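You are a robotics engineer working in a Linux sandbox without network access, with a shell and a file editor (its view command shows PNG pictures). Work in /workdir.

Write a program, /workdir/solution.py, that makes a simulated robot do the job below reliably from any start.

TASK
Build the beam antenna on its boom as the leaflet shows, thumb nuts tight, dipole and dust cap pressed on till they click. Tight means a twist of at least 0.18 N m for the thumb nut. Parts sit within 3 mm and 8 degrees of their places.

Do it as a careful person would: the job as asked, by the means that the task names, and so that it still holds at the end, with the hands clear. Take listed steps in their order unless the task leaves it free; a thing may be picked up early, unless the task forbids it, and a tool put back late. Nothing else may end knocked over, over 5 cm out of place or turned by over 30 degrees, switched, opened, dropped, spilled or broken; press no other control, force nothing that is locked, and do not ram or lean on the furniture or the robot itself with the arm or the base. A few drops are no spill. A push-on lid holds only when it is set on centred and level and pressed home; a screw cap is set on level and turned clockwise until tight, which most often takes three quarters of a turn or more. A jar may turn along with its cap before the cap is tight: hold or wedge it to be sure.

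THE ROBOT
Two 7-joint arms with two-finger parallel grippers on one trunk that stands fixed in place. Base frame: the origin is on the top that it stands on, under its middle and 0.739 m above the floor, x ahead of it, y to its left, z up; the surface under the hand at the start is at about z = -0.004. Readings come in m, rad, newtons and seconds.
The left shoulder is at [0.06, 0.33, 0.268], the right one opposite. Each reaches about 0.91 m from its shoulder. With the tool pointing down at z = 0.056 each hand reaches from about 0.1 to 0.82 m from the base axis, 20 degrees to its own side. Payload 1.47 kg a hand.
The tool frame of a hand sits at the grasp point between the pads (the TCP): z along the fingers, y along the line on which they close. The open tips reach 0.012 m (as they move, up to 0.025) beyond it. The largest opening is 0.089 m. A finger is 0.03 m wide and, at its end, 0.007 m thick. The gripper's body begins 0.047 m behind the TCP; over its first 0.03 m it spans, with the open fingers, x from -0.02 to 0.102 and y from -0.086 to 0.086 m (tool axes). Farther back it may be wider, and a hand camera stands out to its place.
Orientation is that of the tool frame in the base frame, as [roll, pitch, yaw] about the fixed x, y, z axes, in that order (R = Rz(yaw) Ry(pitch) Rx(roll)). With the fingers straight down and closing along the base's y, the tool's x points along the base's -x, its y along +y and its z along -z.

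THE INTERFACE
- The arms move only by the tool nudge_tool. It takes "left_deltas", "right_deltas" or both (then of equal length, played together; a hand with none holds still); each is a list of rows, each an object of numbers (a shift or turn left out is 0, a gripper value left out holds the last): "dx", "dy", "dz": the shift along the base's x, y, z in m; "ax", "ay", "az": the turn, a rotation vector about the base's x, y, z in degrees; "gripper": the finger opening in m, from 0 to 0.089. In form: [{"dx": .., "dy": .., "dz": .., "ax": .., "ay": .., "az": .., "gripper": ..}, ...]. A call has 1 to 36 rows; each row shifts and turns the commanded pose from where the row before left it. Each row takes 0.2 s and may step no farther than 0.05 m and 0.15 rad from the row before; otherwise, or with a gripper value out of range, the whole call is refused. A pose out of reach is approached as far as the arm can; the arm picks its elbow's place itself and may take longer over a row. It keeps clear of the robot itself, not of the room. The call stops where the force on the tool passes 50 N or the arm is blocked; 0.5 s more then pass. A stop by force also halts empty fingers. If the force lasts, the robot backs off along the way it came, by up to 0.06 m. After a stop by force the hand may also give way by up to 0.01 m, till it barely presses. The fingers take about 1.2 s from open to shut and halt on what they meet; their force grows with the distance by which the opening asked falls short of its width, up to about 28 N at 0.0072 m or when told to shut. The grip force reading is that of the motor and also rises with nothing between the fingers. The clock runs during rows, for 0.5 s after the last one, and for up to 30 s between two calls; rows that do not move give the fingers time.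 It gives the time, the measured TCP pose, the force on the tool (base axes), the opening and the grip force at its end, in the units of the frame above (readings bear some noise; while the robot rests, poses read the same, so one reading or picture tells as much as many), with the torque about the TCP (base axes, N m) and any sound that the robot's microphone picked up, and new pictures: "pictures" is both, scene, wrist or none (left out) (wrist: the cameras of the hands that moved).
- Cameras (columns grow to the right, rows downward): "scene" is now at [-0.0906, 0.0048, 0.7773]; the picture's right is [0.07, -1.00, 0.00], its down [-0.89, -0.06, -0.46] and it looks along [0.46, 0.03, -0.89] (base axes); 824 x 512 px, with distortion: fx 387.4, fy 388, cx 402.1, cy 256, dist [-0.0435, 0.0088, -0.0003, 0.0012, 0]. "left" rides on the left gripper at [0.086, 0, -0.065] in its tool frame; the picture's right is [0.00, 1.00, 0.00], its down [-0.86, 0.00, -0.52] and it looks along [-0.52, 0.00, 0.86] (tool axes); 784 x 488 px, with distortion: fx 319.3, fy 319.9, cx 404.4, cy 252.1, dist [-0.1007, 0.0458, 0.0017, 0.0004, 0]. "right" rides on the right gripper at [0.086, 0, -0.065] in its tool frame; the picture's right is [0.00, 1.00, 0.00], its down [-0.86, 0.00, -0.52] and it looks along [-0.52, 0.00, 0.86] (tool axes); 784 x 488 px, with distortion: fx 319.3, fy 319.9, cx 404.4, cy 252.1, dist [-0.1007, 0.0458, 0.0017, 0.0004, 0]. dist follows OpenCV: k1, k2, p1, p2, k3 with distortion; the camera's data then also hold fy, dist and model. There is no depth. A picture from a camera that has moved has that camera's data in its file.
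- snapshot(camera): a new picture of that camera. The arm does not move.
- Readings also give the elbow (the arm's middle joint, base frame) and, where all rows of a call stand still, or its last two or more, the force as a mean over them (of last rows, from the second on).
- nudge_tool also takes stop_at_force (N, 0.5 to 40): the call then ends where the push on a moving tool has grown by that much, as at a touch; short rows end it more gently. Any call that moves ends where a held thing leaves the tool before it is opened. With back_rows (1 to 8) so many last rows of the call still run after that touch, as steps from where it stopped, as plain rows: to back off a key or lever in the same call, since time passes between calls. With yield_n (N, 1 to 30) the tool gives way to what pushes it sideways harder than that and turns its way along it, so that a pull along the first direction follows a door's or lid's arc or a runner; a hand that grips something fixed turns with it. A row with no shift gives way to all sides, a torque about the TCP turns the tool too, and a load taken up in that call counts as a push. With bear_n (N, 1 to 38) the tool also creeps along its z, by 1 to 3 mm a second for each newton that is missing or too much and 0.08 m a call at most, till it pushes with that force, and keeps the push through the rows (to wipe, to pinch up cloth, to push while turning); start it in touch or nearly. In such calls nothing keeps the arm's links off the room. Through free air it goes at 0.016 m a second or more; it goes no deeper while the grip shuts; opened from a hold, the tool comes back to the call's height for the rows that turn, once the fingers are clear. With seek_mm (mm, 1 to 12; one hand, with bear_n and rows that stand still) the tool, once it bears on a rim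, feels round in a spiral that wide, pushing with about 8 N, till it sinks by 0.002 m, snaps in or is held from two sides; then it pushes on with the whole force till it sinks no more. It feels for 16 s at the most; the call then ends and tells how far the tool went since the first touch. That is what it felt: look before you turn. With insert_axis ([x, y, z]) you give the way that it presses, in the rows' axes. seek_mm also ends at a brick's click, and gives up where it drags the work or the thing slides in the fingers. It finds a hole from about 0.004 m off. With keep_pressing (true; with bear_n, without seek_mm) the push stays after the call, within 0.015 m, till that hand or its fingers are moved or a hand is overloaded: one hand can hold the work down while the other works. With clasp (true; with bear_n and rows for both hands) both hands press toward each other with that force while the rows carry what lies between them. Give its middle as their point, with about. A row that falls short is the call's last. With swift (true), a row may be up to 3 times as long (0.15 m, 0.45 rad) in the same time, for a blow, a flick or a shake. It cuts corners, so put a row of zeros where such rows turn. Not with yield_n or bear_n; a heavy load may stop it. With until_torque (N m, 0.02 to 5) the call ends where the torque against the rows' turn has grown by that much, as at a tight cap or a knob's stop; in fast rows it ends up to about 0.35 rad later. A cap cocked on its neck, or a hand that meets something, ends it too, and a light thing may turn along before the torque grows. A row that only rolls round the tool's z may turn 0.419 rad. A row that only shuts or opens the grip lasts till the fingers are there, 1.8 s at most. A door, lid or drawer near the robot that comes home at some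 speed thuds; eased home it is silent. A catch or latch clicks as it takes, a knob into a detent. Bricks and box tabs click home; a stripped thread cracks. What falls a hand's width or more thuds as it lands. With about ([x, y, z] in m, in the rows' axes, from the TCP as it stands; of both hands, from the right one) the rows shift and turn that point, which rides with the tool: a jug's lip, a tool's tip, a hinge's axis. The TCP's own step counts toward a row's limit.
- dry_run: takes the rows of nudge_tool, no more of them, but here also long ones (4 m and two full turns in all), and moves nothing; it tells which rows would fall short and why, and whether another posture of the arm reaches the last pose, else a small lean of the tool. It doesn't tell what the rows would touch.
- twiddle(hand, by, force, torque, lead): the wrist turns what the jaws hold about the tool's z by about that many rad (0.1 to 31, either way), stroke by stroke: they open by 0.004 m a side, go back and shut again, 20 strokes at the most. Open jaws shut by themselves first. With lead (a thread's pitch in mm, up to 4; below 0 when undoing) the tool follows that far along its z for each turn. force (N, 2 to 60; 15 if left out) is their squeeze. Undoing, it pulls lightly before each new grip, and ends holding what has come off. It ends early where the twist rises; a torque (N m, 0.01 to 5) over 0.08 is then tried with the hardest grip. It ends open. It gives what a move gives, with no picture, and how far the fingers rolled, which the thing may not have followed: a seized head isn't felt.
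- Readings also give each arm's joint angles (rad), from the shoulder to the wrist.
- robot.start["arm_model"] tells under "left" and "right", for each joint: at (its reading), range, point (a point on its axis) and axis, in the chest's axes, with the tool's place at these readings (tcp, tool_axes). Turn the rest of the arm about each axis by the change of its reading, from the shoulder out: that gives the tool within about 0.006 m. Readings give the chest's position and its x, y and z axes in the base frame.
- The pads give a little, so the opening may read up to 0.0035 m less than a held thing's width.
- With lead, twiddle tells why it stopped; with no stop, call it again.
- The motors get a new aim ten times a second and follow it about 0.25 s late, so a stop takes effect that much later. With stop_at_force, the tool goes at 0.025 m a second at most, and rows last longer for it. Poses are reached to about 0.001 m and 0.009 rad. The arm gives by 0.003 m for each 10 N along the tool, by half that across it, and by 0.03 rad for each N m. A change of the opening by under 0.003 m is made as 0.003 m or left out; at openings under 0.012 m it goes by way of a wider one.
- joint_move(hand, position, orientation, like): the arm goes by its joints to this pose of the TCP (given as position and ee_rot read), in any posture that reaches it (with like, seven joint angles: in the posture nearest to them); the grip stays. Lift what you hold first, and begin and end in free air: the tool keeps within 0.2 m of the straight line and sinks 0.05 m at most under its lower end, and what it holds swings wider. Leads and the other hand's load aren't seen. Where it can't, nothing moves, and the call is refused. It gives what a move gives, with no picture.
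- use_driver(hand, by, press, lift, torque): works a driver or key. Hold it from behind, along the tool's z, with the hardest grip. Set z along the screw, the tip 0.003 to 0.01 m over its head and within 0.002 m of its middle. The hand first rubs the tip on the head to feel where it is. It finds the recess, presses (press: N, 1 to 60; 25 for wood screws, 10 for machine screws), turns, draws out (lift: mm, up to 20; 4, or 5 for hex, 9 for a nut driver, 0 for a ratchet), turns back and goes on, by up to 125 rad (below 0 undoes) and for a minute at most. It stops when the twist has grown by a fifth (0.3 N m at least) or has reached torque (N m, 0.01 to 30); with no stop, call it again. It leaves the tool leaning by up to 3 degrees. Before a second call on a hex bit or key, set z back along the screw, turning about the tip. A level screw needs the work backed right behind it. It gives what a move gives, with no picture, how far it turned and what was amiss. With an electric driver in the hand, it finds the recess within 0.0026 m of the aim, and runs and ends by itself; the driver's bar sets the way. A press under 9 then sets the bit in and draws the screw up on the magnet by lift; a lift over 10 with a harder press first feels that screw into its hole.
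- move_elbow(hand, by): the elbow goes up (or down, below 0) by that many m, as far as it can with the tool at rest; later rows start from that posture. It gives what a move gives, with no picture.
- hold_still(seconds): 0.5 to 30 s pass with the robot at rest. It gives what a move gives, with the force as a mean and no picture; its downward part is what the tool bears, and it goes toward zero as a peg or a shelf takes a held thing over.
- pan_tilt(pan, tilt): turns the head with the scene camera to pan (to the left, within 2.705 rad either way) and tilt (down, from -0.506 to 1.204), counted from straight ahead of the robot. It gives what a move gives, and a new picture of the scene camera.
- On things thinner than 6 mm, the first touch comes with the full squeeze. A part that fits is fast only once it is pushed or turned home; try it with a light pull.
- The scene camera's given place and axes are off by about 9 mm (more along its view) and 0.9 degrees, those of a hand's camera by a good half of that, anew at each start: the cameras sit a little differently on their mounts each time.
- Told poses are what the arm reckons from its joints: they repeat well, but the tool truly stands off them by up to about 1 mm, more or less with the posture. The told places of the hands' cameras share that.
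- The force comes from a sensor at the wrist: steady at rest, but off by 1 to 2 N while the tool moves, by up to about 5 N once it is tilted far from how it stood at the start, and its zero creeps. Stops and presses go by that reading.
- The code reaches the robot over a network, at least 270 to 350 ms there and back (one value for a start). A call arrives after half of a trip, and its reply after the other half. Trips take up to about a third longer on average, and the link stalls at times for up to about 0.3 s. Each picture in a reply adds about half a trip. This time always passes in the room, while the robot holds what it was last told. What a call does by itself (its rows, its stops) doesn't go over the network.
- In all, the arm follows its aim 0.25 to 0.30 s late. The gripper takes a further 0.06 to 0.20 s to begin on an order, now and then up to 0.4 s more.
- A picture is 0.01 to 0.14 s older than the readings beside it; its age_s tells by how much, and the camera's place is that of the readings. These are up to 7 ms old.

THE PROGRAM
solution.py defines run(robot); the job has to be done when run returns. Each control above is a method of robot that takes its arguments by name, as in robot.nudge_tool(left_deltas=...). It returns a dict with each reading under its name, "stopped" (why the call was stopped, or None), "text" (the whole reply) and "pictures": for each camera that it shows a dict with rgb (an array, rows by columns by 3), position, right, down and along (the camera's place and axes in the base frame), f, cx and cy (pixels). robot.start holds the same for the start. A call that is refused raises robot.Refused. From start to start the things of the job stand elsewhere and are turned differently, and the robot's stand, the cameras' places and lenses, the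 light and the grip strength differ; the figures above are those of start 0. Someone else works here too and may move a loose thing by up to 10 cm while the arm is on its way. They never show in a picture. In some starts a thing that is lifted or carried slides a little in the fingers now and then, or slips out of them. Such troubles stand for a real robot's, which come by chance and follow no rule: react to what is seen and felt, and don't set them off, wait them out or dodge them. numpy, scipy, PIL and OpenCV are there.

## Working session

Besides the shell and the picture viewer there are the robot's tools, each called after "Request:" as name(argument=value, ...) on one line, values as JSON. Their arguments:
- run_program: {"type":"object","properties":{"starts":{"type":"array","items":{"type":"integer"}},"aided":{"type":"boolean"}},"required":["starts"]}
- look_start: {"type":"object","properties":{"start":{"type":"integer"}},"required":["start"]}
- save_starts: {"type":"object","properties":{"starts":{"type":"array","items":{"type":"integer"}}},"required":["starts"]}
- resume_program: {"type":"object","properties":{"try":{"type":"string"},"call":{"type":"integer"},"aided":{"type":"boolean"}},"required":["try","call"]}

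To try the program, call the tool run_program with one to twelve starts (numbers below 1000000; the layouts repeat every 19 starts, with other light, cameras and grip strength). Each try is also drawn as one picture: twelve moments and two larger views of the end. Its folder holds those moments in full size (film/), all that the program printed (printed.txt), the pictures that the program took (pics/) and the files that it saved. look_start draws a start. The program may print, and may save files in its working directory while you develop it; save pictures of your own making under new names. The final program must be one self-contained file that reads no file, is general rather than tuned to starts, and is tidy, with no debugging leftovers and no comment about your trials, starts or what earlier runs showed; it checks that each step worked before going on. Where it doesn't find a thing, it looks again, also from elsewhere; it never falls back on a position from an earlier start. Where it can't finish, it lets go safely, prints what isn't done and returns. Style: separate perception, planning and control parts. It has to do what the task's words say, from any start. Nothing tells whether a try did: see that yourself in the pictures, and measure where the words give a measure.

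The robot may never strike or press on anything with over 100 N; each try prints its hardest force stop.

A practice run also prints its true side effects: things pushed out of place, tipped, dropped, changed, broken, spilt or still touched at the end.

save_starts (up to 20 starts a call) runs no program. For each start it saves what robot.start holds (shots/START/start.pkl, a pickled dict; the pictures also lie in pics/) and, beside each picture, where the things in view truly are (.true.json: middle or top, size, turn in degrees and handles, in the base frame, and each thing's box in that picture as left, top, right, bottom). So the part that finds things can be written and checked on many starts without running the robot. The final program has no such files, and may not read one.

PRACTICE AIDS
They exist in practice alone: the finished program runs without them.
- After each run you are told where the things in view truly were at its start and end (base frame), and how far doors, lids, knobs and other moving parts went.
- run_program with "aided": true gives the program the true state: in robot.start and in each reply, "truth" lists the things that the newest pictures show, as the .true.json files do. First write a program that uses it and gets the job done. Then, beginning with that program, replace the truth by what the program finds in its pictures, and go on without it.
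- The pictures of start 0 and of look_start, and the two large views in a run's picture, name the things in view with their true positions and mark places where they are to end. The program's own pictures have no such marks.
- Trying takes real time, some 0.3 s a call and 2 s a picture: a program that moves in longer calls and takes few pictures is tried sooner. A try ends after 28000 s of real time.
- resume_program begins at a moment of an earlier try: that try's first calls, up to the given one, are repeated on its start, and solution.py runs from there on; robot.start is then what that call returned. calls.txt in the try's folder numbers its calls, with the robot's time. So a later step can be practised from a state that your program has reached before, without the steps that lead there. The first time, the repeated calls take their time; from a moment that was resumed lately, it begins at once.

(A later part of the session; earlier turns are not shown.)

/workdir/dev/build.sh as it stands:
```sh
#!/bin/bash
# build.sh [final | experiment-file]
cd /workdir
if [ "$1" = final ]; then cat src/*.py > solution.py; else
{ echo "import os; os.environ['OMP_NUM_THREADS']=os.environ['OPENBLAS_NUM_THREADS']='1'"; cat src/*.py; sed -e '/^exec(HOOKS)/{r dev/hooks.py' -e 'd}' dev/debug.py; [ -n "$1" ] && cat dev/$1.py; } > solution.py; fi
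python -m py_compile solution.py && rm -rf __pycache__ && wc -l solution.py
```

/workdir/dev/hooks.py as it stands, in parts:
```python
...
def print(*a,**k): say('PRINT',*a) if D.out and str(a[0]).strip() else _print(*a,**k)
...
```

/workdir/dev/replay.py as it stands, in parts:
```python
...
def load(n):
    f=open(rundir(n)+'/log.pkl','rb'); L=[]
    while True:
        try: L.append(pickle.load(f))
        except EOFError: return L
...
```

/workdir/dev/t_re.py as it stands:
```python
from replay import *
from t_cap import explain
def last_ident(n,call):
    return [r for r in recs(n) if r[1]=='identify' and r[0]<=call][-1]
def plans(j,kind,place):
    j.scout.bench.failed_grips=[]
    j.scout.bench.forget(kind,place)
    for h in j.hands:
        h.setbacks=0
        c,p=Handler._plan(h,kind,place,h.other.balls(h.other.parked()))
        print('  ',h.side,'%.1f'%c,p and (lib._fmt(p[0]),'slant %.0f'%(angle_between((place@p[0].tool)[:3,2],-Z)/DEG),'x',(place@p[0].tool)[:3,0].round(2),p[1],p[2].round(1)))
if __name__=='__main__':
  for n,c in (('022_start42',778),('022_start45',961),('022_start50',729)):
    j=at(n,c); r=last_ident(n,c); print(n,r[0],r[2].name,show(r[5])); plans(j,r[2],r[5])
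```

View /workdir/runs/032_start201/film.png

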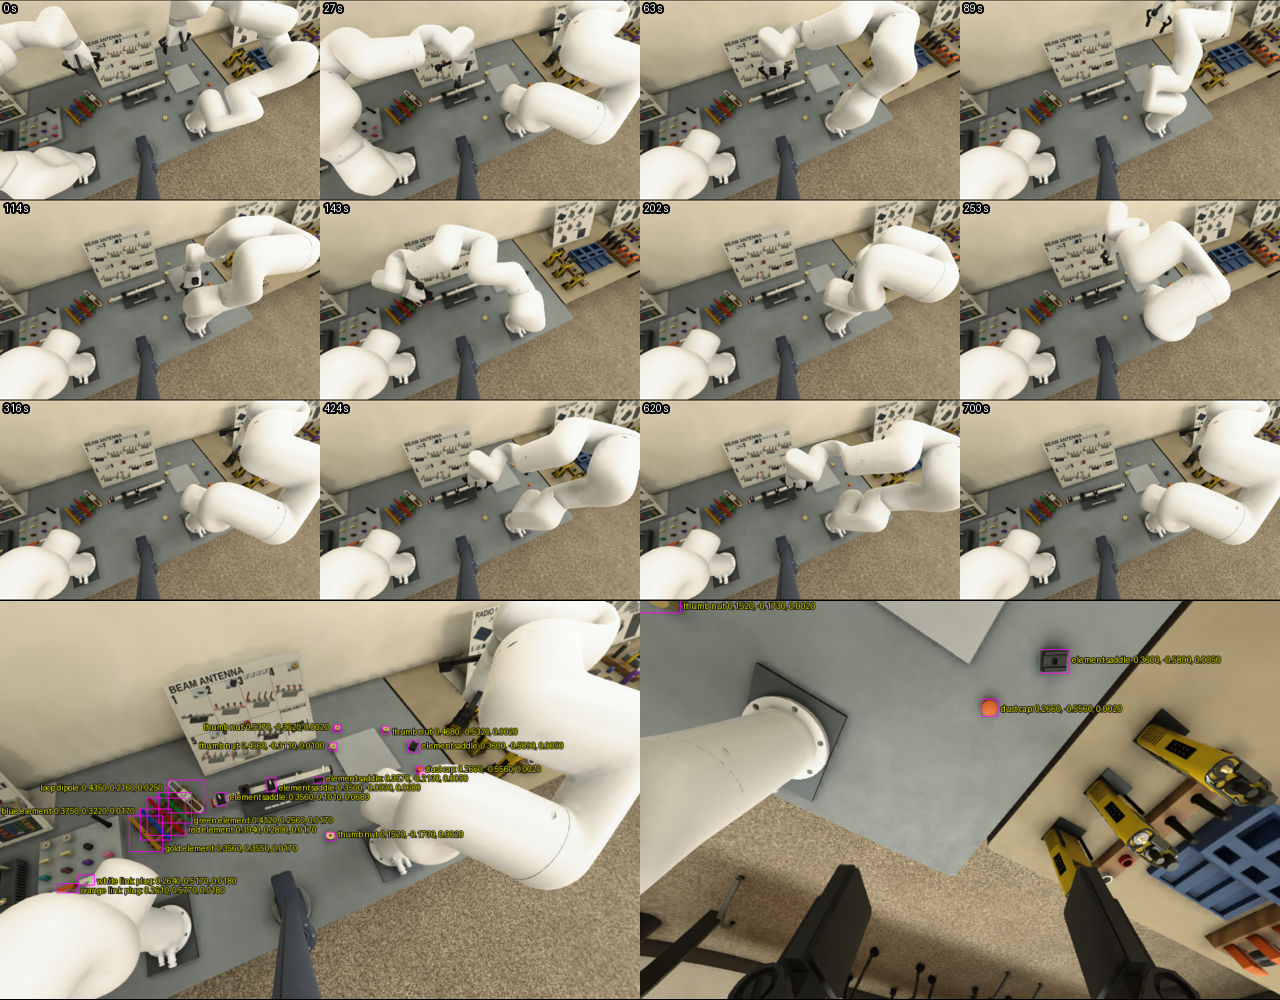

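```bash
cd /workdir; ls runs/032_start201 runs/032_start201/pics | head -20; tail -130 runs/032_start201/calls.txt | cut -c1-200; cat dev/debug.py; cat dev/replay.py
```

```text
runs/032_start201:
calls.txt
film
film.png
pics
printed.txt
solution.py

runs/032_start201/pics:
000_left.json
000_left.png
000_right.json
000_right.png
000_scene.json
000_scene.png
005_left.json
005_left.png
009_left.json
009_left.png
013_left.json
149 259.9 s hold_still
150 260.3 s snapshot
151 265.4 s joint_move
152 268.6 s joint_move
153 271.7 s joint_move
154 273.0 s joint_move
155 274.4 s hold_still
156 274.8 s snapshot
157 276.6 s joint_move
158 278.5 s joint_move
159 279.9 s hold_still
160 280.2 s snapshot
161 283.9 s nudge_tool
162 292.3 s joint_move
163 299.7 s joint_move
164 301.9 s joint_move
165 306.3 s hold_still
166 307.5 s nudge_tool
167 308.7 s nudge_tool
168 311.2 s joint_move
169 313.6 s joint_move
170 316.0 s joint_move
171 318.8 s joint_move
172 320.1 s hold_still
173 320.5 s snapshot
174 324.3 s joint_move
175 325.8 s joint_move
176 327.3 s hold_still
177 327.7 s snapshot
178 360.6 s joint_move
179 362.3 s nudge_tool
180 365.4 s joint_move
181 368.4 s joint_move
182 369.7 s joint_move
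183 371.2 s hold_still
184 371.6 s snapshot
185 373.3 s joint_move
186 375.8 s joint_move
187 377.2 s hold_still
188 377.7 s snapshot
189 381.6 s nudge_tool
190 389.5 s joint_move
191 396.2 s joint_move
192 399.0 s joint_move
193 401.6 s joint_move
194 404.6 s hold_still
195 405.8 s nudge_tool
196 407.0 s nudge_tool
197 410.1 s joint_move
198 412.5 s joint_move
199 415.2 s joint_move
200 419.9 s joint_move
201 421.3 s hold_still
202 421.7 s snapshot
203 424.3 s joint_move
204 425.7 s hold_still
205 426.2 s snapshot
206 459.1 s joint_move
207 460.9 s nudge_tool
208 464.6 s joint_move
209 467.3 s joint_move
210 469.4 s joint_move
211 470.8 s hold_still
212 471.1 s snapshot
213 473.8 s joint_move
214 476.1 s joint_move
215 477.5 s hold_still
216 477.9 s snapshot
217 481.8 s nudge_tool
218 490.4 s joint_move
219 497.1 s joint_move
220 499.2 s joint_move
221 503.7 s hold_still
222 504.9 s nudge_tool
223 506.1 s nudge_tool
224 509.4 s joint_move
225 511.9 s joint_move
226 514.2 s joint_move
227 517.0 s joint_move
228 518.4 s hold_still
229 518.8 s snapshot
230 521.5 s joint_move
231 523.1 s hold_still
232 523.4 s snapshot
233 557.0 s joint_move
234 559.0 s nudge_tool
235 563.1 s joint_move
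236 566.3 s joint_move
237 568.4 s joint_move
238 569.8 s hold_still
239 570.2 s snapshot
240 572.0 s joint_move
241 573.7 s joint_move
242 575.1 s hold_still
243 575.6 s snapshot
244 579.8 s nudge_tool
245 588.4 s joint_move
246 595.0 s joint_move
247 597.1 s joint_move
248 601.8 s hold_still
249 603.0 s nudge_tool
250 604.2 s nudge_tool
251 606.8 s joint_move
252 609.2 s joint_move
253 611.6 s joint_move
254 614.3 s joint_move
255 615.8 s hold_still
256 616.2 s snapshot
257 619.0 s joint_move
258 620.3 s hold_still
259 620.7 s snapshot
260 653.8 s joint_move
261 655.7 s nudge_tool
262 658.9 s joint_move
263 661.9 s joint_move
264 663.3 s hold_still
265 663.7 s snapshot
266 666.0 s joint_move
267 667.5 s hold_still
268 667.9 s snapshot
269 671.7 s nudge_tool
270 678.5 s joint_move
271 684.0 s joint_move
272 686.0 s joint_move
273 690.6 s hold_still
274 691.8 s nudge_tool
275 692.9 s nudge_tool
276 695.3 s joint_move
277 697.9 s joint_move
278 700.3 s joint_move


# ---- debug ----
import os, pickle, time, traceback, functools
cv2.setNumThreads(1)
np.set_printoptions(precision=2, suppress=True, linewidth=170)
def show(p): return '[%s | %s]'%(' '.join('%.1f'%v for v in p[:3,3]*1000),' '.join('%.1f'%v for v in Rotation.from_matrix(p[:3,:3]).as_euler('xyz',degrees=True)))
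class D: log=None; n=0; t=0; truth=[]; out=None; job=None; calls=[]
def say(*a):
    line='%3d %4.0f '%(D.n,D.t)+' '.join(str(x) for x in a)
    if D.out: D.out.write(line+'\n'); D.out.flush()
    else: _print(line)
def _slim(r):
    r=dict(r); r['pictures']={c:{k:v for k,v in p.items() if k!='rgb'} for c,p in (r.get('pictures') or {}).items()}; return r
def _fmt(v):
    if isinstance(v,np.ndarray) and v.shape==(4,4): return show(v)
    if isinstance(v,(float,np.floating)): return '%.4g'%v
    if isinstance(v,(Kind,Seat)): return v.name[:18]
    if isinstance(v,Hand): return v.side
    if isinstance(v,Grip): return 'grip(w%.0f lean%.0f c%.1f)'%(v.width/MM,angle_between(v.tool[:3,2],-Z)/DEG,v.cost)
    if isinstance(v,tuple): return ' '.join(_fmt(x) for x in v)
    if isinstance(v,(bool,np.bool_,str,int)): return str(v)
    return ''
_call=Link.call
def _logged(self,name,**a):
    try: r=_call(self,name,**a)
    except Trouble as e:
        D.n+=1
        if D.log: pickle.dump((name,a,str(e)),D.log); D.log.flush()
        say('REFUSED',str(e)[:200]); raise
    D.n+=1; D.t=r.get('time_s',D.t)
    if r.get('truth'): D.truth=r['truth']
    if D.log: pickle.dump((name,a,_slim(r)),D.log); D.log.flush()
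    extra=[l for l in r['text'].split('\n') if l and not l.startswith(('left','right','time_s','chest','head','Picture','picture'))]
    if name in('nudge_tool','twiddle','joint_move','hold_still') and (r.get('stopped') or name=='twiddle' or 'bear_n' in a or r.get('heard')):
        h=a.get('hand') or ('left' if 'left_deltas' in a else 'right')
        say('   >',name,{k:v for k,v in a.items() if 'deltas' not in k and k not in('position','like','orientation','hand','insert_axis')},'z%.1f'%(r[h+'_position'][2]*1000),'F',r[h+'_force'],' | '.join(extra)[:260])
    return r
Link.call=_logged
def trace(owner,name,before=False):
    f=getattr(owner,name,None) if owner else globals().get(name)
    if f is None: return
    @functools.wraps(f)
    def g(*a,**k):
        if before: say('##',name,_fmt(a))
        try: r=f(*a,**k)
        except Trouble as e: say('!!',name,_fmt(a),'TROUBLE',e); raise
        if not before: say(name,_fmt(a),'->',_fmt(r))
        return r
    if owner: setattr(owner,name,g)
    else: globals()[name]=g
def true_near(kind,p):
    T=[x for x in D.truth if x['name'].endswith(kind.name)]
    if not T: return ''
    x=min(T,key=lambda x:length(np.array(x['centre'])-p[:3,3]))
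    return 'err %s yaw %s tilt %s'%(((p[:3,3]-x['centre'])*1000).round(1),x.get('yaw'),x.get('tilt'))
exec(HOOKS)
_run=run
def run(robot):
    if type(robot).__name__ not in ('Replay','Sim'):
        D.log=open('log.pkl','wb'); D.out=open('trace.txt','w'); pickle.dump(('start',{},_slim(robot.start)),D.log)
    D.truth=robot.start.get('truth',[])
    t=time.process_time()
    try: (globals().get('experiment') or _run)(robot)
    except Exception: say(traceback.format_exc())
    say('END cpu %.0f'%(time.process_time()-t))
    if D.log: print(' '*3000)
# from replay import *; R=play('012_start3', stop=call_no, exp=None)  -> runs current src against logged replies
from lib import *
import lib
exec(open('/workdir/dev/debug.py').read().replace('exec(HOOKS)',open('/workdir/dev/hooks.py').read()),lib.__dict__)
from lib import *
def rundir(n): return sorted(glob.glob(f'/workdir/runs/{n}'+('' if '_start' in n else '*')))[0]
def load(n):
    f=open(rundir(n)+'/log.pkl','rb'); L=[]
    while True:
        try: L.append(pickle.load(f))
        except EOFError: return L
def withrgb(n,L,i):
    ids=sorted({int(os.path.basename(f).split('_')[0]) for f in glob.glob(rundir(n)+'/pics/*.png')}); k=sum(1 for l in L[:i] if not isinstance(l[2],str) and l[2]['pictures'])
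    r=dict(L[i][2]); r['pictures']={c:dict(p,rgb=cv2.imread(f'{rundir(n)}/pics/{ids[k]:03d}_{c}.png')[...,::-1]) for c,p in r['pictures'].items()}; return r
class Halt(BaseException): pass
class Replay:
    class Refused(Exception): pass
    def __init__(s,n,stop): s.n=n; s.L=load(n); s.i=0; s.stop=stop; s.start=withrgb(n,s.L,0)
    def __getattr__(s,name):
        def f(**a):
            s.i+=1
            if s.i>=len(s.L) or s.i>s.stop: raise Halt('end')
            if s.L[s.i][0]!=name: raise Halt(f'diverged at {s.i}: {name} vs {s.L[s.i][0]}')
            if isinstance(s.L[s.i][2],str): raise s.Refused(s.L[s.i][2])
            return withrgb(s.n,s.L,s.i)
        return f
def play(n,stop=10**9,exp=None,quiet=0):
    if exp: exec(open(f'/workdir/dev/{exp}.py').read(),lib.__dict__)
    R=Replay(n,stop); D.n=0; frames={}
    say0=lib.say; lib.say=lambda *a: say0(*a) if D.n>=quiet else None
    try: lib.run(R)
    except Halt as e:
        print('HALT',e); tb=e.__traceback__
        while tb: frames[tb.tb_frame.f_code.co_name]=dict(tb.tb_frame.f_locals); tb=tb.tb_next
    lib.say=say0
    return D.job,frames
def state(n,call=None):
    fs=sorted(glob.glob(rundir(n)+'/state*.pkl'),key=lambda f:int(f.split('state')[-1][:-4]))
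    if call is not None: fs=[f for f in fs if int(f.split('state')[-1][:-4])<=call] or fs[:1]
    return lib._U(open(fs[-1],'rb')).load()
class Shot:
    """hand view at snapshot call i, with tool pose, opening and truth"""
    def __init__(s,n,i,L=None):
        L=L or load(n); S=state(n,i); r=withrgb(n,L,i); s.side=side=list(r['pictures'])[0]
        H=S[2 if side=='left' else 3]; s.boom=H['boom']; s.view=View(r['pictures'][side],H['mount']); s.truth=r.get('truth',[])
        j=i
        while isinstance(L[j][2],str) or side+'_position' not in L[j][2]: j-=1
        q=L[j][2]; s.tool=pose(q[side+'_position'],Rotation.from_euler('xyz',q[side+'_ee_rot']).as_matrix()); s.opening=q[side+'_opening']
        s.view.blocked=s.view.silhouette([c*MM for c,_ in finger_pieces(s.opening)],s.tool,4)
    def true(s,name):
        x=min([x for x in s.truth if x['name'].endswith(name)],key=lambda x:length(x['centre']-s.tool[:3,3])); return pose(x['centre'],turn(x['yaw']*DEG*Z)),x['tilt']
def recs(n):
    f=open(rundir(n)+'/rec.pkl','rb'); R=[]
    while True:
        try: R.append(lib._U(f).load())
        except EOFError: return R
def tpose(x): return pose(x['centre'],turn(x['yaw']*DEG*Z)@turn((np.pi if x['tilt']>170 else 0)*X))
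def at(n,call):
    L=load(n); st=max(int(f.split('state')[-1][:-4]) for f in glob.glob(rundir(n)+'/state*.pkl') if int(f.split('state')[-1][:-4])<=call)
    R=Replay(n,10**9); R.i=call
    for l in L[1:call+1]:
        if not isinstance(l[2],str): R.start.update({k:v for k,v in l[2].items() if k!='pictures'})
    return revive(R,os.path.basename(rundir(n)),st)
def why(P,q):
    m,r,l=P.arm.balls(q[None],P.on_tool); O=P.bench.obstacles()
    g=np.array([box_distance([o],m[0])-r-8*MM*(l<7)+9*(l<3) for o in O]); i,k=np.unravel_index(g.argmin(),g.shape); return 'obst %d %s ball %d link %d gap %.1f'%(i,O[i][0][:3,3].round(2),k,l[k],g.min()/MM)
def pic(n,i,sc=0.6):
    L=load(n)
    while L[i][0]!='snapshot': i-=1
    im=np.ascontiguousarray(list(withrgb(n,L,i)['pictures'].values())[0]['rgb']); im=cv2.resize(im,None,fx=sc,fy=sc,interpolation=cv2.INTER_AREA)
    return cv2.putText(im,f'{n[4:]}:{i}',(3,14),0,.45,(255,255,0))
```

```bash
cd /workdir && ls runs/032_start201/pics | grep png | tail -32 | tr '\n' ' '; python - <<'E'
import cv2,glob,numpy as np,os,json
fs=sorted(glob.glob('/workdir/runs/032_start201/pics/*.png'))[-26:-10]
ims=[]
for f in fs:
    im=cv2.resize(cv2.imread(f),(392,244),interpolation=cv2.INTER_AREA); j=json.load(open(f[:-3]+'json'))
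    ims.append(cv2.putText(im,os.path.basename(f)+str(np.round(j['position'],2)),(3,14),0,.45,(0,255,255)))
cv2.imwrite('/tmp/m.png',np.vstack([np.hstack(ims[i:i+4]) for i in range(0,16,4)]))
E
cat dev/hooks.py; cat dev/lib.py
```

```text
089_right.png 095_right.png 102_right.png 121_right.png 127_right.png 131_right.png 135_right.png 139_right.png 145_right.png 150_right.png 167_right.png 173_right.png 177_right.png 182_right.png 189_left.png 193_left.png 215_right.png 219_right.png 227_left.png 231_left.png 253_right.png 257_right.png 265_left.png 269_left.png 290_right.png 293_right.png 301_left.png 305_left.png 325_right.png 329_right.png 336_left.png 339_left.png KINDS=[SADDLES,NUTS,CAPS,DIPOLES]+ELEMENTS
def wrapm(owner,name):
    def deco(g):
        f=getattr(owner,name) if owner else globals()[name]
        h=lambda *a,**k: g(f,*a,**k)
        if owner: setattr(owner,name,staticmethod(h) if isinstance(owner.__dict__[name],staticmethod) else h)
        else: globals()[name]=h
    return deco
_print=print
def print(*a,**k): say('PRINT',*a) if D.out and str(a[0]).strip() else _print(*a,**k)
@wrapm(Job,'__init__')
def _(f,self,robot): f(self,robot); D.job=self
@wrapm(None,'calibrate')
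def _(f,views,*a): r=f(views,*a); say('calibrate',_fmt(r),'%.2f'%support(views,BOOM,r[1])); return r
for o,n in ((Handler,'put_down'),(Handler,'pass_on'),(Fitter,'press_home'),(Scout,'find_boom_again'),(Scout,'near_seat')): trace(o,n,True)
@wrapm(Handler,'_plan_shove')
def _(f,self,hand,kind,place,on_top):
    r=f(self,hand,kind,place,on_top); say('## shove',hand.side,on_top,r and ((r[0]/MM).round(),r[1][:3,2].round(2))); return r
@wrapm(None,'identify')
def _(f,views,kind,spot,bench):
    p,m=f(views,kind,spot,bench); record('identify',kind,[getattr(v,'n',0) for v in views],spot,p); say('identify',kind.name,show(p),'%.2f'%m,true_near(kind,p)); return p,m
@wrapm(Hand,'view')
def _(f,self,*a): v=f(self,*a); v.n=D.n; return v
@wrapm(Scout,'examine')
def _(f,self,hand,kind,spot):
    r=f(self,hand,kind,spot)
    if not r: say('EMPTY',kind.name,show(spot))
    return r
@wrapm(Scout,'on_seat')
def _(f,self,hand,seat):
    r=f(self,hand,seat); say('on_seat',None if r is None else round(r/MM,1),true_near(seat.kind,shifted(hand.boom@seat.place,(r or 0)*Z))); return r
@wrapm(Handler,'_take')
def _(f,self,hand,kind,place,views,grip,opening,start):
    say('take',hand.side,_fmt(grip),'slant %.0f'%(angle_between((place@grip.tool)[:3,2],-Z)/DEG),'spare %.0f'%((opening-grip.width)/MM)); return f(self,hand,kind,place,views,grip,opening,start)
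def record(*a):
    if D.log: _P(open('rec.pkl','ab')).dump((D.n,)+a)
@wrapm(Handler,'inspect')
def _(f,hand,*a):
    b=hand.held; v=f(hand,*a); record('inspect',hand.kind,b,hand.held)
    d=np.r_[(hand.held[:3,3]-b[:3,3])/MM,turn_vector(hand.held[:3,:3]@b[:3,:3].T)/DEG][[0,2,4]]
    say('inspect'+' SLID'*bool(abs(d).max()>1),d.round(1),'sup %.2f'%support([v],hand.kind.shape,hand.part),'open %.1f'%(hand.opening/MM),true_near(hand.kind,hand.part)); return v
@wrapm(Scout,'boom_in')
def _(f,self,hand,view,seat):
    r=f(self,hand,view,seat); D.seen=r
    if r is None: say('BOOM not seen')
    return r
@wrapm(Fitter,'_find_hole')
def _(f,self,hand,seat,*a):
    r=f(self,hand,seat,*a); S=hand.boom@seat.place
    say('hole: part',(apply(inverse(S),hand.part[:3,3])/MM).round(1),'seen',(apply(inverse(S),(D.seen@seat.place)[:3,3])/MM).round(1),'cam',(S[:3,:3].T@hand.pose[:3,0]).round(1),'F',r.round(1)); return r
@wrapm(HoleSearch,'missed')
def _(f,self,aim,at,push): say('   miss',aim/MM,(at/MM).round(1),push.round(1)); f(self,aim,at,push)
class _P(pickle.Pickler):
    def persistent_id(s,o):
        if isinstance(o,Kind): return ('K',KINDS.index(o))
        if isinstance(o,Seat): return ('S',SEATS.index(o))
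        if isinstance(o,Sighting): return ('G',(KINDS.index(o.kind),o.place.tolist(),float(o.votes)))
        if isinstance(o,(Hand,Link,Bench,Arm,View,Scout,Handler,Fitter)): return ('X',0)
class _U(pickle.Unpickler):
    def persistent_load(s,p): return KINDS[p[1]] if p[0]=='K' else SEATS[p[1]] if p[0]=='S' else Sighting(KINDS[p[1][0]],np.array(p[1][1]),p[1][2]) if p[0]=='G' else Ellipsis
def _objs(j): return [j.scout,j.scout.bench,*j.hands]
def dump(job):
    if D.log: _P(open('state%d.pkl'%D.n,'wb')).dump([dict(o.__dict__) for o in _objs(job)])
@wrapm(Job,'build')
def _(f,self,seat): say('## build',seat.name); dump(self); return f(self,seat)
def revive(robot,run,call):
    d='/workdir/runs/'+run; S=_U(open(f'{d}/state{call}.pkl','rb')).load(); D.n=call
    class F: start=dict(pickle.load(open('/workdir/shots/0/start.pkl','rb'))); Refused=robot.Refused
    j=Job(F); j.link.robot=robot; j.link.readings.update(robot.start)
    j.scout.bench=Bench(S[1]['boom'],S[1]['shoulders'])
    for o,st in zip(_objs(j),S): o.__dict__.update({k:v for k,v in st.items() if v is not Ellipsis and k!='hands'})
    for h in j.hands: h.bench=j.scout.bench; h.arm=Arm(robot.start['arm_model'][h.side],np.array(j.link.readings['chest position']))
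    j.handler=Handler(j.scout); j.fitter=Fitter(j.scout,j.handler)
    if type(robot).__name__!='Replay': j.link.call('hold_still',seconds=0.5)
    return j
import os
os.environ['OMP_NUM_THREADS']=os.environ['OPENBLAS_NUM_THREADS']='1'
import pickle,sys,glob,json,time
for f in sorted(glob.glob('/workdir/src/*.py')): exec(compile(open(f).read(),f,'exec'))
np.set_printoptions(precision=2, suppress=True, linewidth=170)
def truth(s):
    th={}
    for c in ('scene','left','right'):
        for x in json.load(open(f'/workdir/shots/{s}/pics/000_{c}.true.json'))['things']: th[(x['name'],tuple(x['centre']))]=x
    return list(th.values())
def start(s): return pickle.load(open(f'/workdir/shots/{s}/start.pkl','rb'))
def show(p): return '[%s | %s]'%(' '.join('%.1f'%v for v in p[:3,3]*1000),' '.join('%.1f'%v for v in Rotation.from_matrix(p[:3,:3]).as_euler('xyz',degrees=True)))
def draw(v,S,place,sc=3,half=70,c=None,gamma=1,more=()):
    c=v.project(place[:3,3]) if c is None else np.array(c)
    hx,hy=(half,half) if np.isscalar(half) else half
    M=np.array([[sc,0,sc*(hx-c[0])],[0,sc,sc*(hy-c[1])]],float)
    src=(255*(v.rgb/255)**gamma).astype(np.uint8); src[...,2][v.blocked>0]=np.minimum(255,src[...,2][v.blocked>0].astype(int)+50)
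    im=cv2.warpAffine(src,M,(int(2*hx*sc),int(2*hy*sc)),flags=cv2.INTER_CUBIC)
    for S,place in [(S,place),*more]:
        if S is None: continue
        e=Edges(v,S,place,3)
        for p,m,s in zip(e.pixels,e.miss,e.strength):
            cv2.circle(im,tuple(np.round(M@np.r_[p,1]).astype(int)),1,(0,255,0) if s>0.5 and abs(m)<1 else (255,0,0),-1)
    return im
def save(rows,name='v'):
    R=[]
    for r in rows:
        h=max(i.shape[0] for i in r); R.append(np.hstack([np.pad(i,((0,h-i.shape[0]+2),(0,2),(0,0))) for i in r]))
    w=max(i.shape[1] for i in R)
    cv2.imwrite(f'/workdir/pics/{name}.png',np.vstack([np.pad(i,((0,0),(0,w-i.shape[1]),(0,0))) for i in R])[...,::-1])
def grid(ims,n): return [ims[i:i+n] for i in range(0,len(ims),n)]
if os.path.exists('/workdir/pics/v.png') and not os.environ.get('KEEP'): os.remove('/workdir/pics/v.png')
```

View /tmp/m.png

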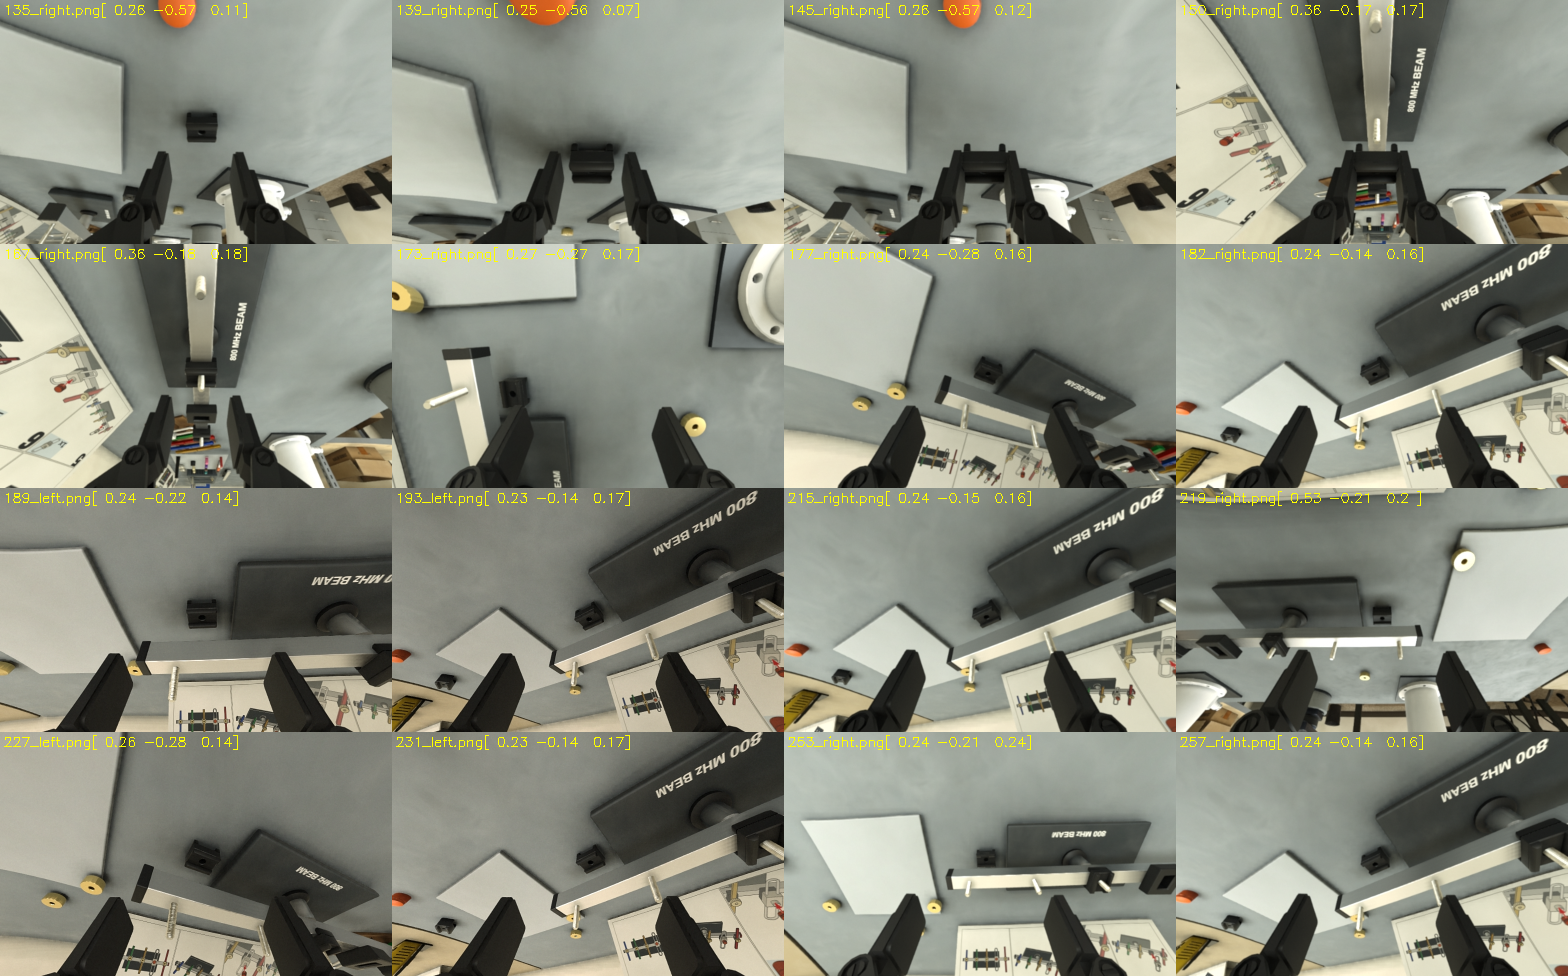

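```bash
cd /workdir && cat > dev/lastpics.py <<'E'
import cv2,glob,numpy as np,os,json,sys
fs=sorted(glob.glob(f'/workdir/runs/{sys.argv[1]}/pics/*.png'),key=lambda f:int(os.path.basename(f).split('_')[0]))
a,b=int(sys.argv[2]),int(sys.argv[3]); fs=[f for f in fs if a<=int(os.path.basename(f).split('_')[0])<=b][:20]
ims=[]
for f in fs:
    im=cv2.resize(cv2.imread(f),(392,244),interpolation=cv2.INTER_AREA); j=json.load(open(f[:-3]+'json'))
    ims.append(cv2.putText(im,os.path.basename(f)+str(np.round(j['position'],2)),(3,14),0,.45,(0,255,255)))
while len(ims)%4: ims.append(0*ims[0])
cv2.imwrite('/tmp/m.png',np.vstack([np.hstack(ims[i:i+4]) for i in range(0,len(ims),4)]))
E
ls runs/032_start209/pics | grep png | tail -42 | tr '\n' ' '; tail -150 runs/032_start209/calls.txt | awk '{printf "%s:%s:%s ", $1,$2,substr($4,1,1)}'; python dev/lastpics.py 032_start209 205 330
```

```text
602_left.png 606_right.png 609_right.png 613_right.png 616_right.png 620_right.png 624_right.png 627_right.png 632_right.png 636_right.png 642_left.png 646_left.png 650_left.png 654_left.png 658_left.png 661_left.png 662_scene.png 664_scene.png 668_left.png 672_left.png 675_left.png 678_left.png 681_left.png 684_left.png 687_left.png 691_left.png 695_left.png 699_left.png 704_left.png 707_left.png 711_right.png 714_right.png 717_right.png 721_left.png 724_left.png 728_left.png 731_left.png 734_left.png 737_left.png 744_left.png 748_left.png 752_left.png 559:1022.4:h 560:1022.8:s 561:1025.4:j 562:1028.3:j 563:1029.7:h 564:1030.1:s 565:1033.7:j 566:1035.6:j 567:1037.0:h 568:1037.4:s 569:1039.4:j 570:1040.8:h 571:1041.2:s 572:1046.5:j 573:1048.0:j 574:1049.4:h 575:1049.8:s 576:1054.9:j 577:1057.0:j 578:1058.3:h 579:1058.7:s 580:1063.3:j 581:1065.6:j 582:1068.8:j 583:1070.8:j 584:1072.2:h 585:1072.6:s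 586:1074.7:j 587:1077.2:j 588:1078.5:h 589:1078.9:s 590:1082.8:j 591:1084.2:j 592:1085.5:h 593:1085.9:s 594:1089.0:j 595:1090.4:j 596:1091.8:h 597:1092.1:s 598:1094.0:j 599:1095.5:j 600:1096.9:h 601:1097.3:s 602:1099.3:j 603:1100.7:h 604:1101.1:s 605:1103.5:p 606:1105.1:h 607:1105.5:s 608:1107.7:j 609:1109.5:j 610:1110.8:h 611:1111.2:s 612:1113.1:j 613:1114.7:j 614:1116.1:h 615:1116.4:s 616:1118.4:j 617:1119.8:h 618:1120.1:s 619:1122.5:j 620:1123.9:h 621:1124.2:s 622:1126.9:j 623:1128.3:h 624:1128.7:s 625:1135.9:j 626:1137.3:h 627:1137.7:s 628:1140.4:j 629:1141.7:h 630:1142.1:s 631:1144.1:j 632:1147.0:j 633:1148.4:h 634:1148.8:s 635:1151.6:j 636:1153.2:j 637:1154.5:h 638:1155.0:s 639:1157.2:j 640:1159.4:j 641:1160.8:h 642:1161.2:s 643:1163.3:j 644:1166.9:j 645:1168.2:h 646:1168.6:s 647:1171.7:j 648:1173.1:h 649:1173.5:s 650:1175.8:j 651:1180.4:j 652:1181.8:h 653:1182.2:s 654:1185.0:j 655:1186.3:h 656:1186.8:s 657:1189.8:j 658:1191.2:h 659:1191.6:s 660:1194.9:j 661:1197.8:j 662:1199.2:h 663:1199.6:s 664:1202.4:j 665:1203.8:h 666:1204.2:s 667:1208.1:j 668:1209.5:j 669:1210.8:h 670:1211.2:s 671:1214.0:j 672:1215.4:h 673:1215.8:s 674:1218.4:j 675:1219.8:h 676:1220.2:s 677:1222.5:j 678:1223.9:h 679:1224.3:s 680:1241.7:j 681:1245.4:j 682:1246.8:j 683:1248.6:j 684:1249.9:h 685:1250.3:s 686:1262.3:j 687:1263.9:j 688:1265.3:h 689:1265.6:s 690:1271.4:j 691:1276.2:j 692:1277.7:h 693:1278.0:s 694:1310.1:h 695:1311.3:n 696:1312.5:n 697:1344.4:h 698:1345.6:n 699:1346.8:n 700:1378.7:h 701:1379.8:n 702:1381.0:n 703:1412.9:h 704:1414.0:n 705:1415.3:n 706:1447.2:h 707:1448.4:n 708:1449.6:n 
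```

View /tmp/m.png

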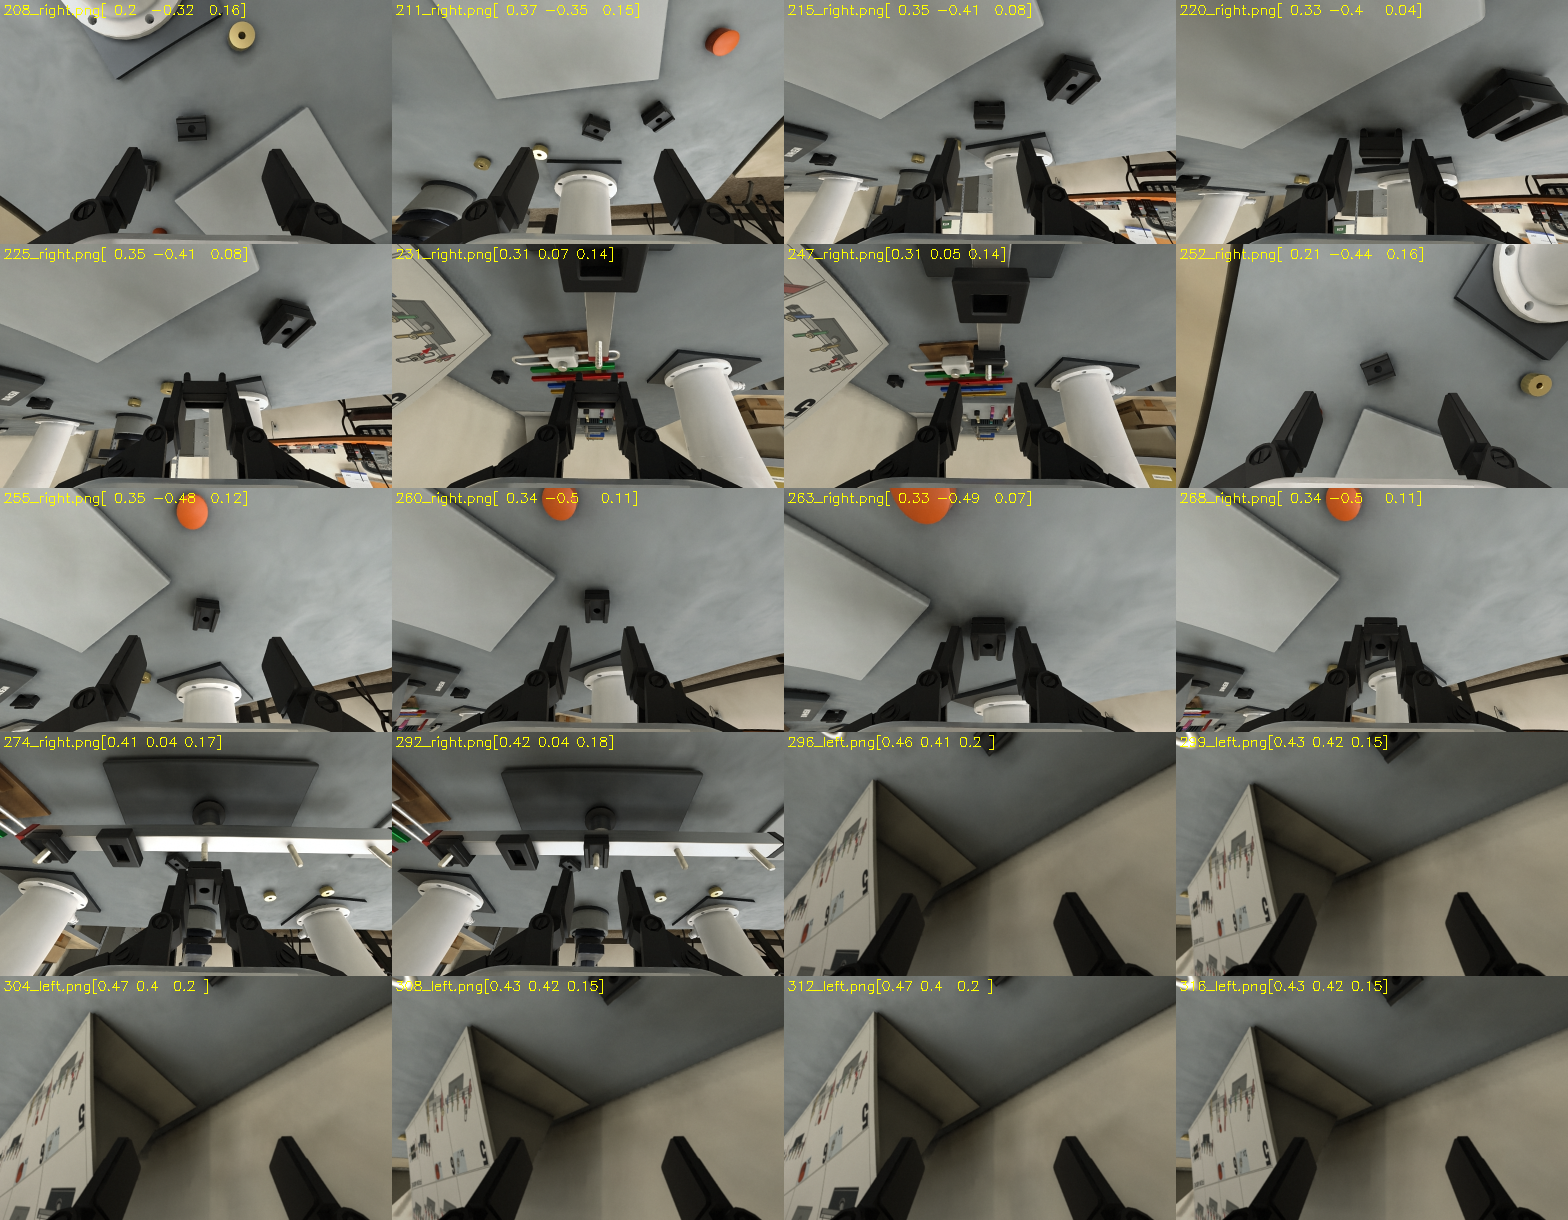

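```bash
cd /workdir && python - <<'E'
import glob,json,os,numpy as np
fs=sorted(glob.glob('/workdir/runs/032_start209/pics/*.json'),key=lambda f:int(os.path.basename(f).split('_')[0]))
out=[]
for f in fs:
    j=json.load(open(f)); p=np.array(j['position']); a=np.array(j['along']); t=p-a*p[2]/a[2]
    out.append('%s(%d,%d)'%(os.path.basename(f)[:5],t[0]*100,t[1]*100))
print(' '.join(out))
E
```

```text
000_l(51,24) 000_s(31,1) 000_r(51,-9) 005_l(31,2) 009_l(30,5) 013_l(29,3) 016_l(27,2) 020_l(29,1) 024_l(13,9) 028_l(38,13) 031_l(39,39) 035_l(17,38) 040_r(31,3) 044_r(28,2) 047_r(31,1) 051_r(32,0) 055_r(32,2) 059_r(21,-5) 062_r(47,-9) 066_r(53,-36) 070_r(26,-41) 074_r(38,-16) 077_r(37,-18) 084_r(38,-16) 090_r(37,-14) 096_r(38,-16) 101_r(30,15) 106_l(72,-53) 109_l(67,-52) 117_l(66,-50) 131_l(49,33) 136_l(49,34) 140_l(49,34) 145_l(49,33) 154_l(49,33) 158_l(53,29) 163_l(52,29) 168_l(52,29) 171_l(53,29) 176_l(51,28) 180_l(51,29) 184_l(53,29) 189_l(53,29) 193_l(53,29) 198_l(53,29) 202_l(54,30) 208_r(22,-33) 211_r(23,-34) 215_r(21,-34) 220_r(26,-36) 225_r(21,-34) 231_r(27,33) 247_r(27,30) 252_r(23,-42) 255_r(25,-42) 260_r(24,-42) 263_r(27,-44) 268_r(24,-42) 274_r(24,1) 292_r(24,1) 296_l(61,32) 299_l(62,31) 304_l(62,31) 308_l(62,30) 312_l(62,31) 316_l(62,31) 319_l(53,30) 324_l(53,29) 328_l(52,29) 331_l(52,29) 335_l(51,28) 339_l(53,29) 342_l(48,40) 345_l(48,41) 350_l(47,41) 354_l(47,44) 359_l(47,40) 366_l(29,-6) 385_l(29,-6) 391_l(61,31) 395_l(61,31) 399_l(62,31) 403_l(62,31) 407_l(62,31) 412_l(62,31) 416_l(53,29) 420_l(52,29) 424_l(53,29) 428_l(54,30) 433_l(52,29) 437_l(50,28) 440_l(50,28) 444_l(53,29) 448_l(52,28) 453_l(52,28) 457_l(54,30) 460_l(52,29) 465_l(22,6) 470_l(22,6) 474_l(8,1) 478_l(7,2) 482_l(7,1) 486_l(7,1) 487_s(32,0) 489_s(32,0) 494_l(7,1) 497_l(7,1) 500_l(7,1) 504_l(8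,1) 507_l(7,0) 511_l(8,0) 519_r(33,-4) 523_r(34,-3) 528_l(20,6) 531_l(22,5) 535_l(8,1) 539_l(7,2) 544_l(7,1) 548_l(7,1) 552_l(38,9) 556_l(38,9) 560_l(34,13) 564_l(22,6) 568_l(22,6) 573_l(8,2) 574_s(26,-23) 576_s(26,-23) 581_l(49,30) 586_l(54,29) 590_l(52,29) 593_l(51,29) 597_l(51,28) 602_l(54,29) 606_r(35,-9) 609_r(40,-3) 613_r(38,-2) 616_r(38,-2) 620_r(39,-2) 624_r(35,0) 627_r(37,5) 632_r(36,7) 636_r(37,10) 642_l(36,10) 646_l(34,11) 650_l(34,13) 654_l(31,10) 658_l(37,20) 661_l(39,29) 662_s(26,23) 664_s(26,23) 668_l(31,10) 672_l(37,20) 675_l(39,29) 678_l(33,28) 681_l(32,29) 684_l(32,29) 687_l(26,51) 691_l(26,51) 695_l(34,45) 699_l(36,54) 704_l(35,54) 707_l(36,54) 711_r(34,-7) 714_r(34,-8) 717_r(34,-10) 721_l(38,5) 724_l(43,16) 728_l(43,16) 731_l(20,8) 734_l(29,30) 737_l(42,11) 744_l(-8,2) 748_l(-8,2) 752_l(-7,1)
```

```bash
cd /workdir && cat > dev/somepics.py <<'E'
import cv2,glob,numpy as np,os,json,sys
w=int(os.environ.get('PW',392)); n=1568//w
ims=[]
for k in sys.argv[2:]:
    f=glob.glob(f'/workdir/runs/{sys.argv[1]}/pics/{int(k):03d}_*.png')[0]
    im=cv2.resize(cv2.imread(f),(w,w*244//392),interpolation=cv2.INTER_AREA); j=json.load(open(f[:-3]+'json'))
    ims.append(cv2.putText(im,os.path.basename(f)+str(np.round(j['position'],2)),(3,14),0,.45,(0,255,255)))
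while len(ims)%n: ims.append(0*ims[0])
cv2.imwrite('/tmp/m.png',np.vstack([np.hstack(ims[i:i+n]) for i in range(0,len(ims),n)]))
E
python dev/somepics.py 032_start209 74 96 101 117 131 140 145 154 465 470 474 528 531 564 568 752
```

```text
(no output)
```

View /tmp/m.png

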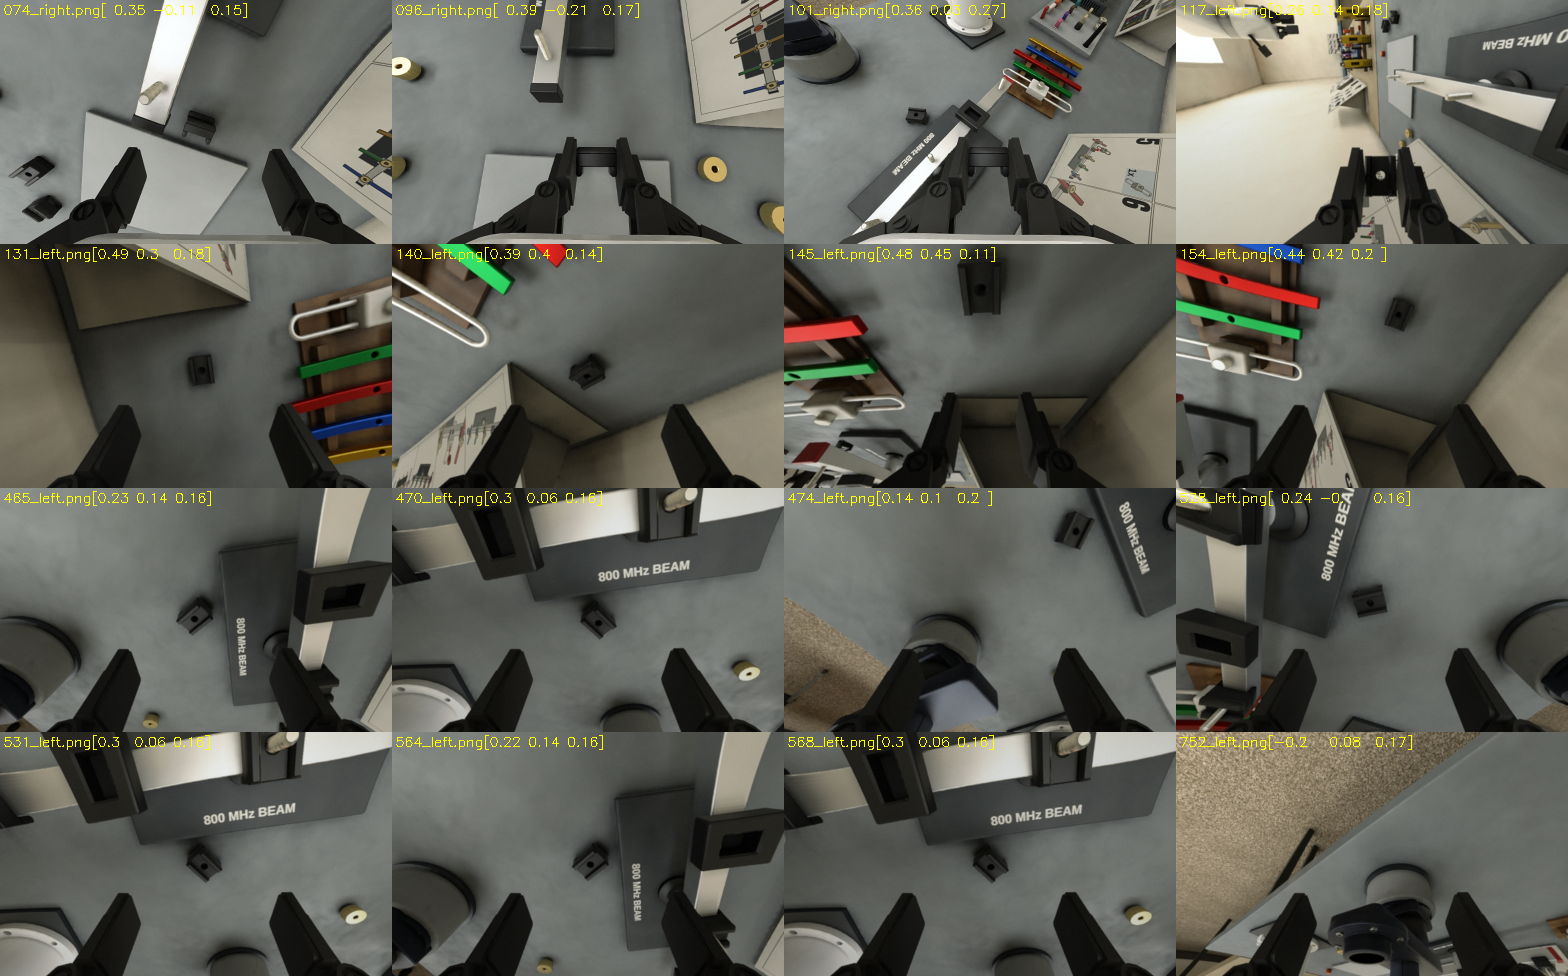

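```bash
cd /workdir && cat runs/032_start209/pics/470_left.json | head -c 900; echo; cat dev/t_all.py | head -40; cat dev/t_push.py | head -60; df -h /workdir | tail -1
```

```text
{"position": [0.3037, 0.0606, 0.1616], "right": [-0.0009, -1.0, -0.0003], "down": [-0.8979, 0.0006, 0.4402], "along": [-0.4402, 0.0007, -0.8979], "f": 319.3, "cx": 404.4, "cy": 252.1, "fy": 319.9, "dist": [-0.1007, 0.0458, 0.0017, 0.0004, 0], "model": "radial", "age_s": 0.03}
# grip feasibility on all layouts from true places
from replay import *
import re
def world(s):
    T={}
    for x in truth(s): T[(x['name'],tuple(np.round(x['centre'][:2],2)))]=x
    return list(T.values())
print(open('/workdir/truths.txt').read()[:1500])
from t_re import *
def push(j,kind,place):
    for h,o in itertools.product(j.hands,(False,True)):
        t=time.time(); p=j.handler._plan_shove(h,kind,place,o); B=j.scout.bench.boom[:3,:3].T
        print('  push',h.side,o,p and ((B@p[0]/MM).round(),'z',(B@p[1][:3,2]).round(2),'x',(B@p[1][:3,0]).round(2)),'%.1fs'%(time.time()-t))
if __name__=='__main__':
  for n,c in (('022_start42',778),('022_start45',961),('022_start50',729)):
    j=at(n,c); r=last_ident(n,c); print(n,r[0],r[2].name,show(r[5])); t=time.time(); plans(j,r[2],r[5]); print(time.time()-t); push(j,r[2],r[5])
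/dev/vda        252G   11G   71G  13% /
```

```bash
cd /workdir && cp solution.py /workdir/dev/final_032.txt && dev/build.sh
```

```text
2518 solution.py
```

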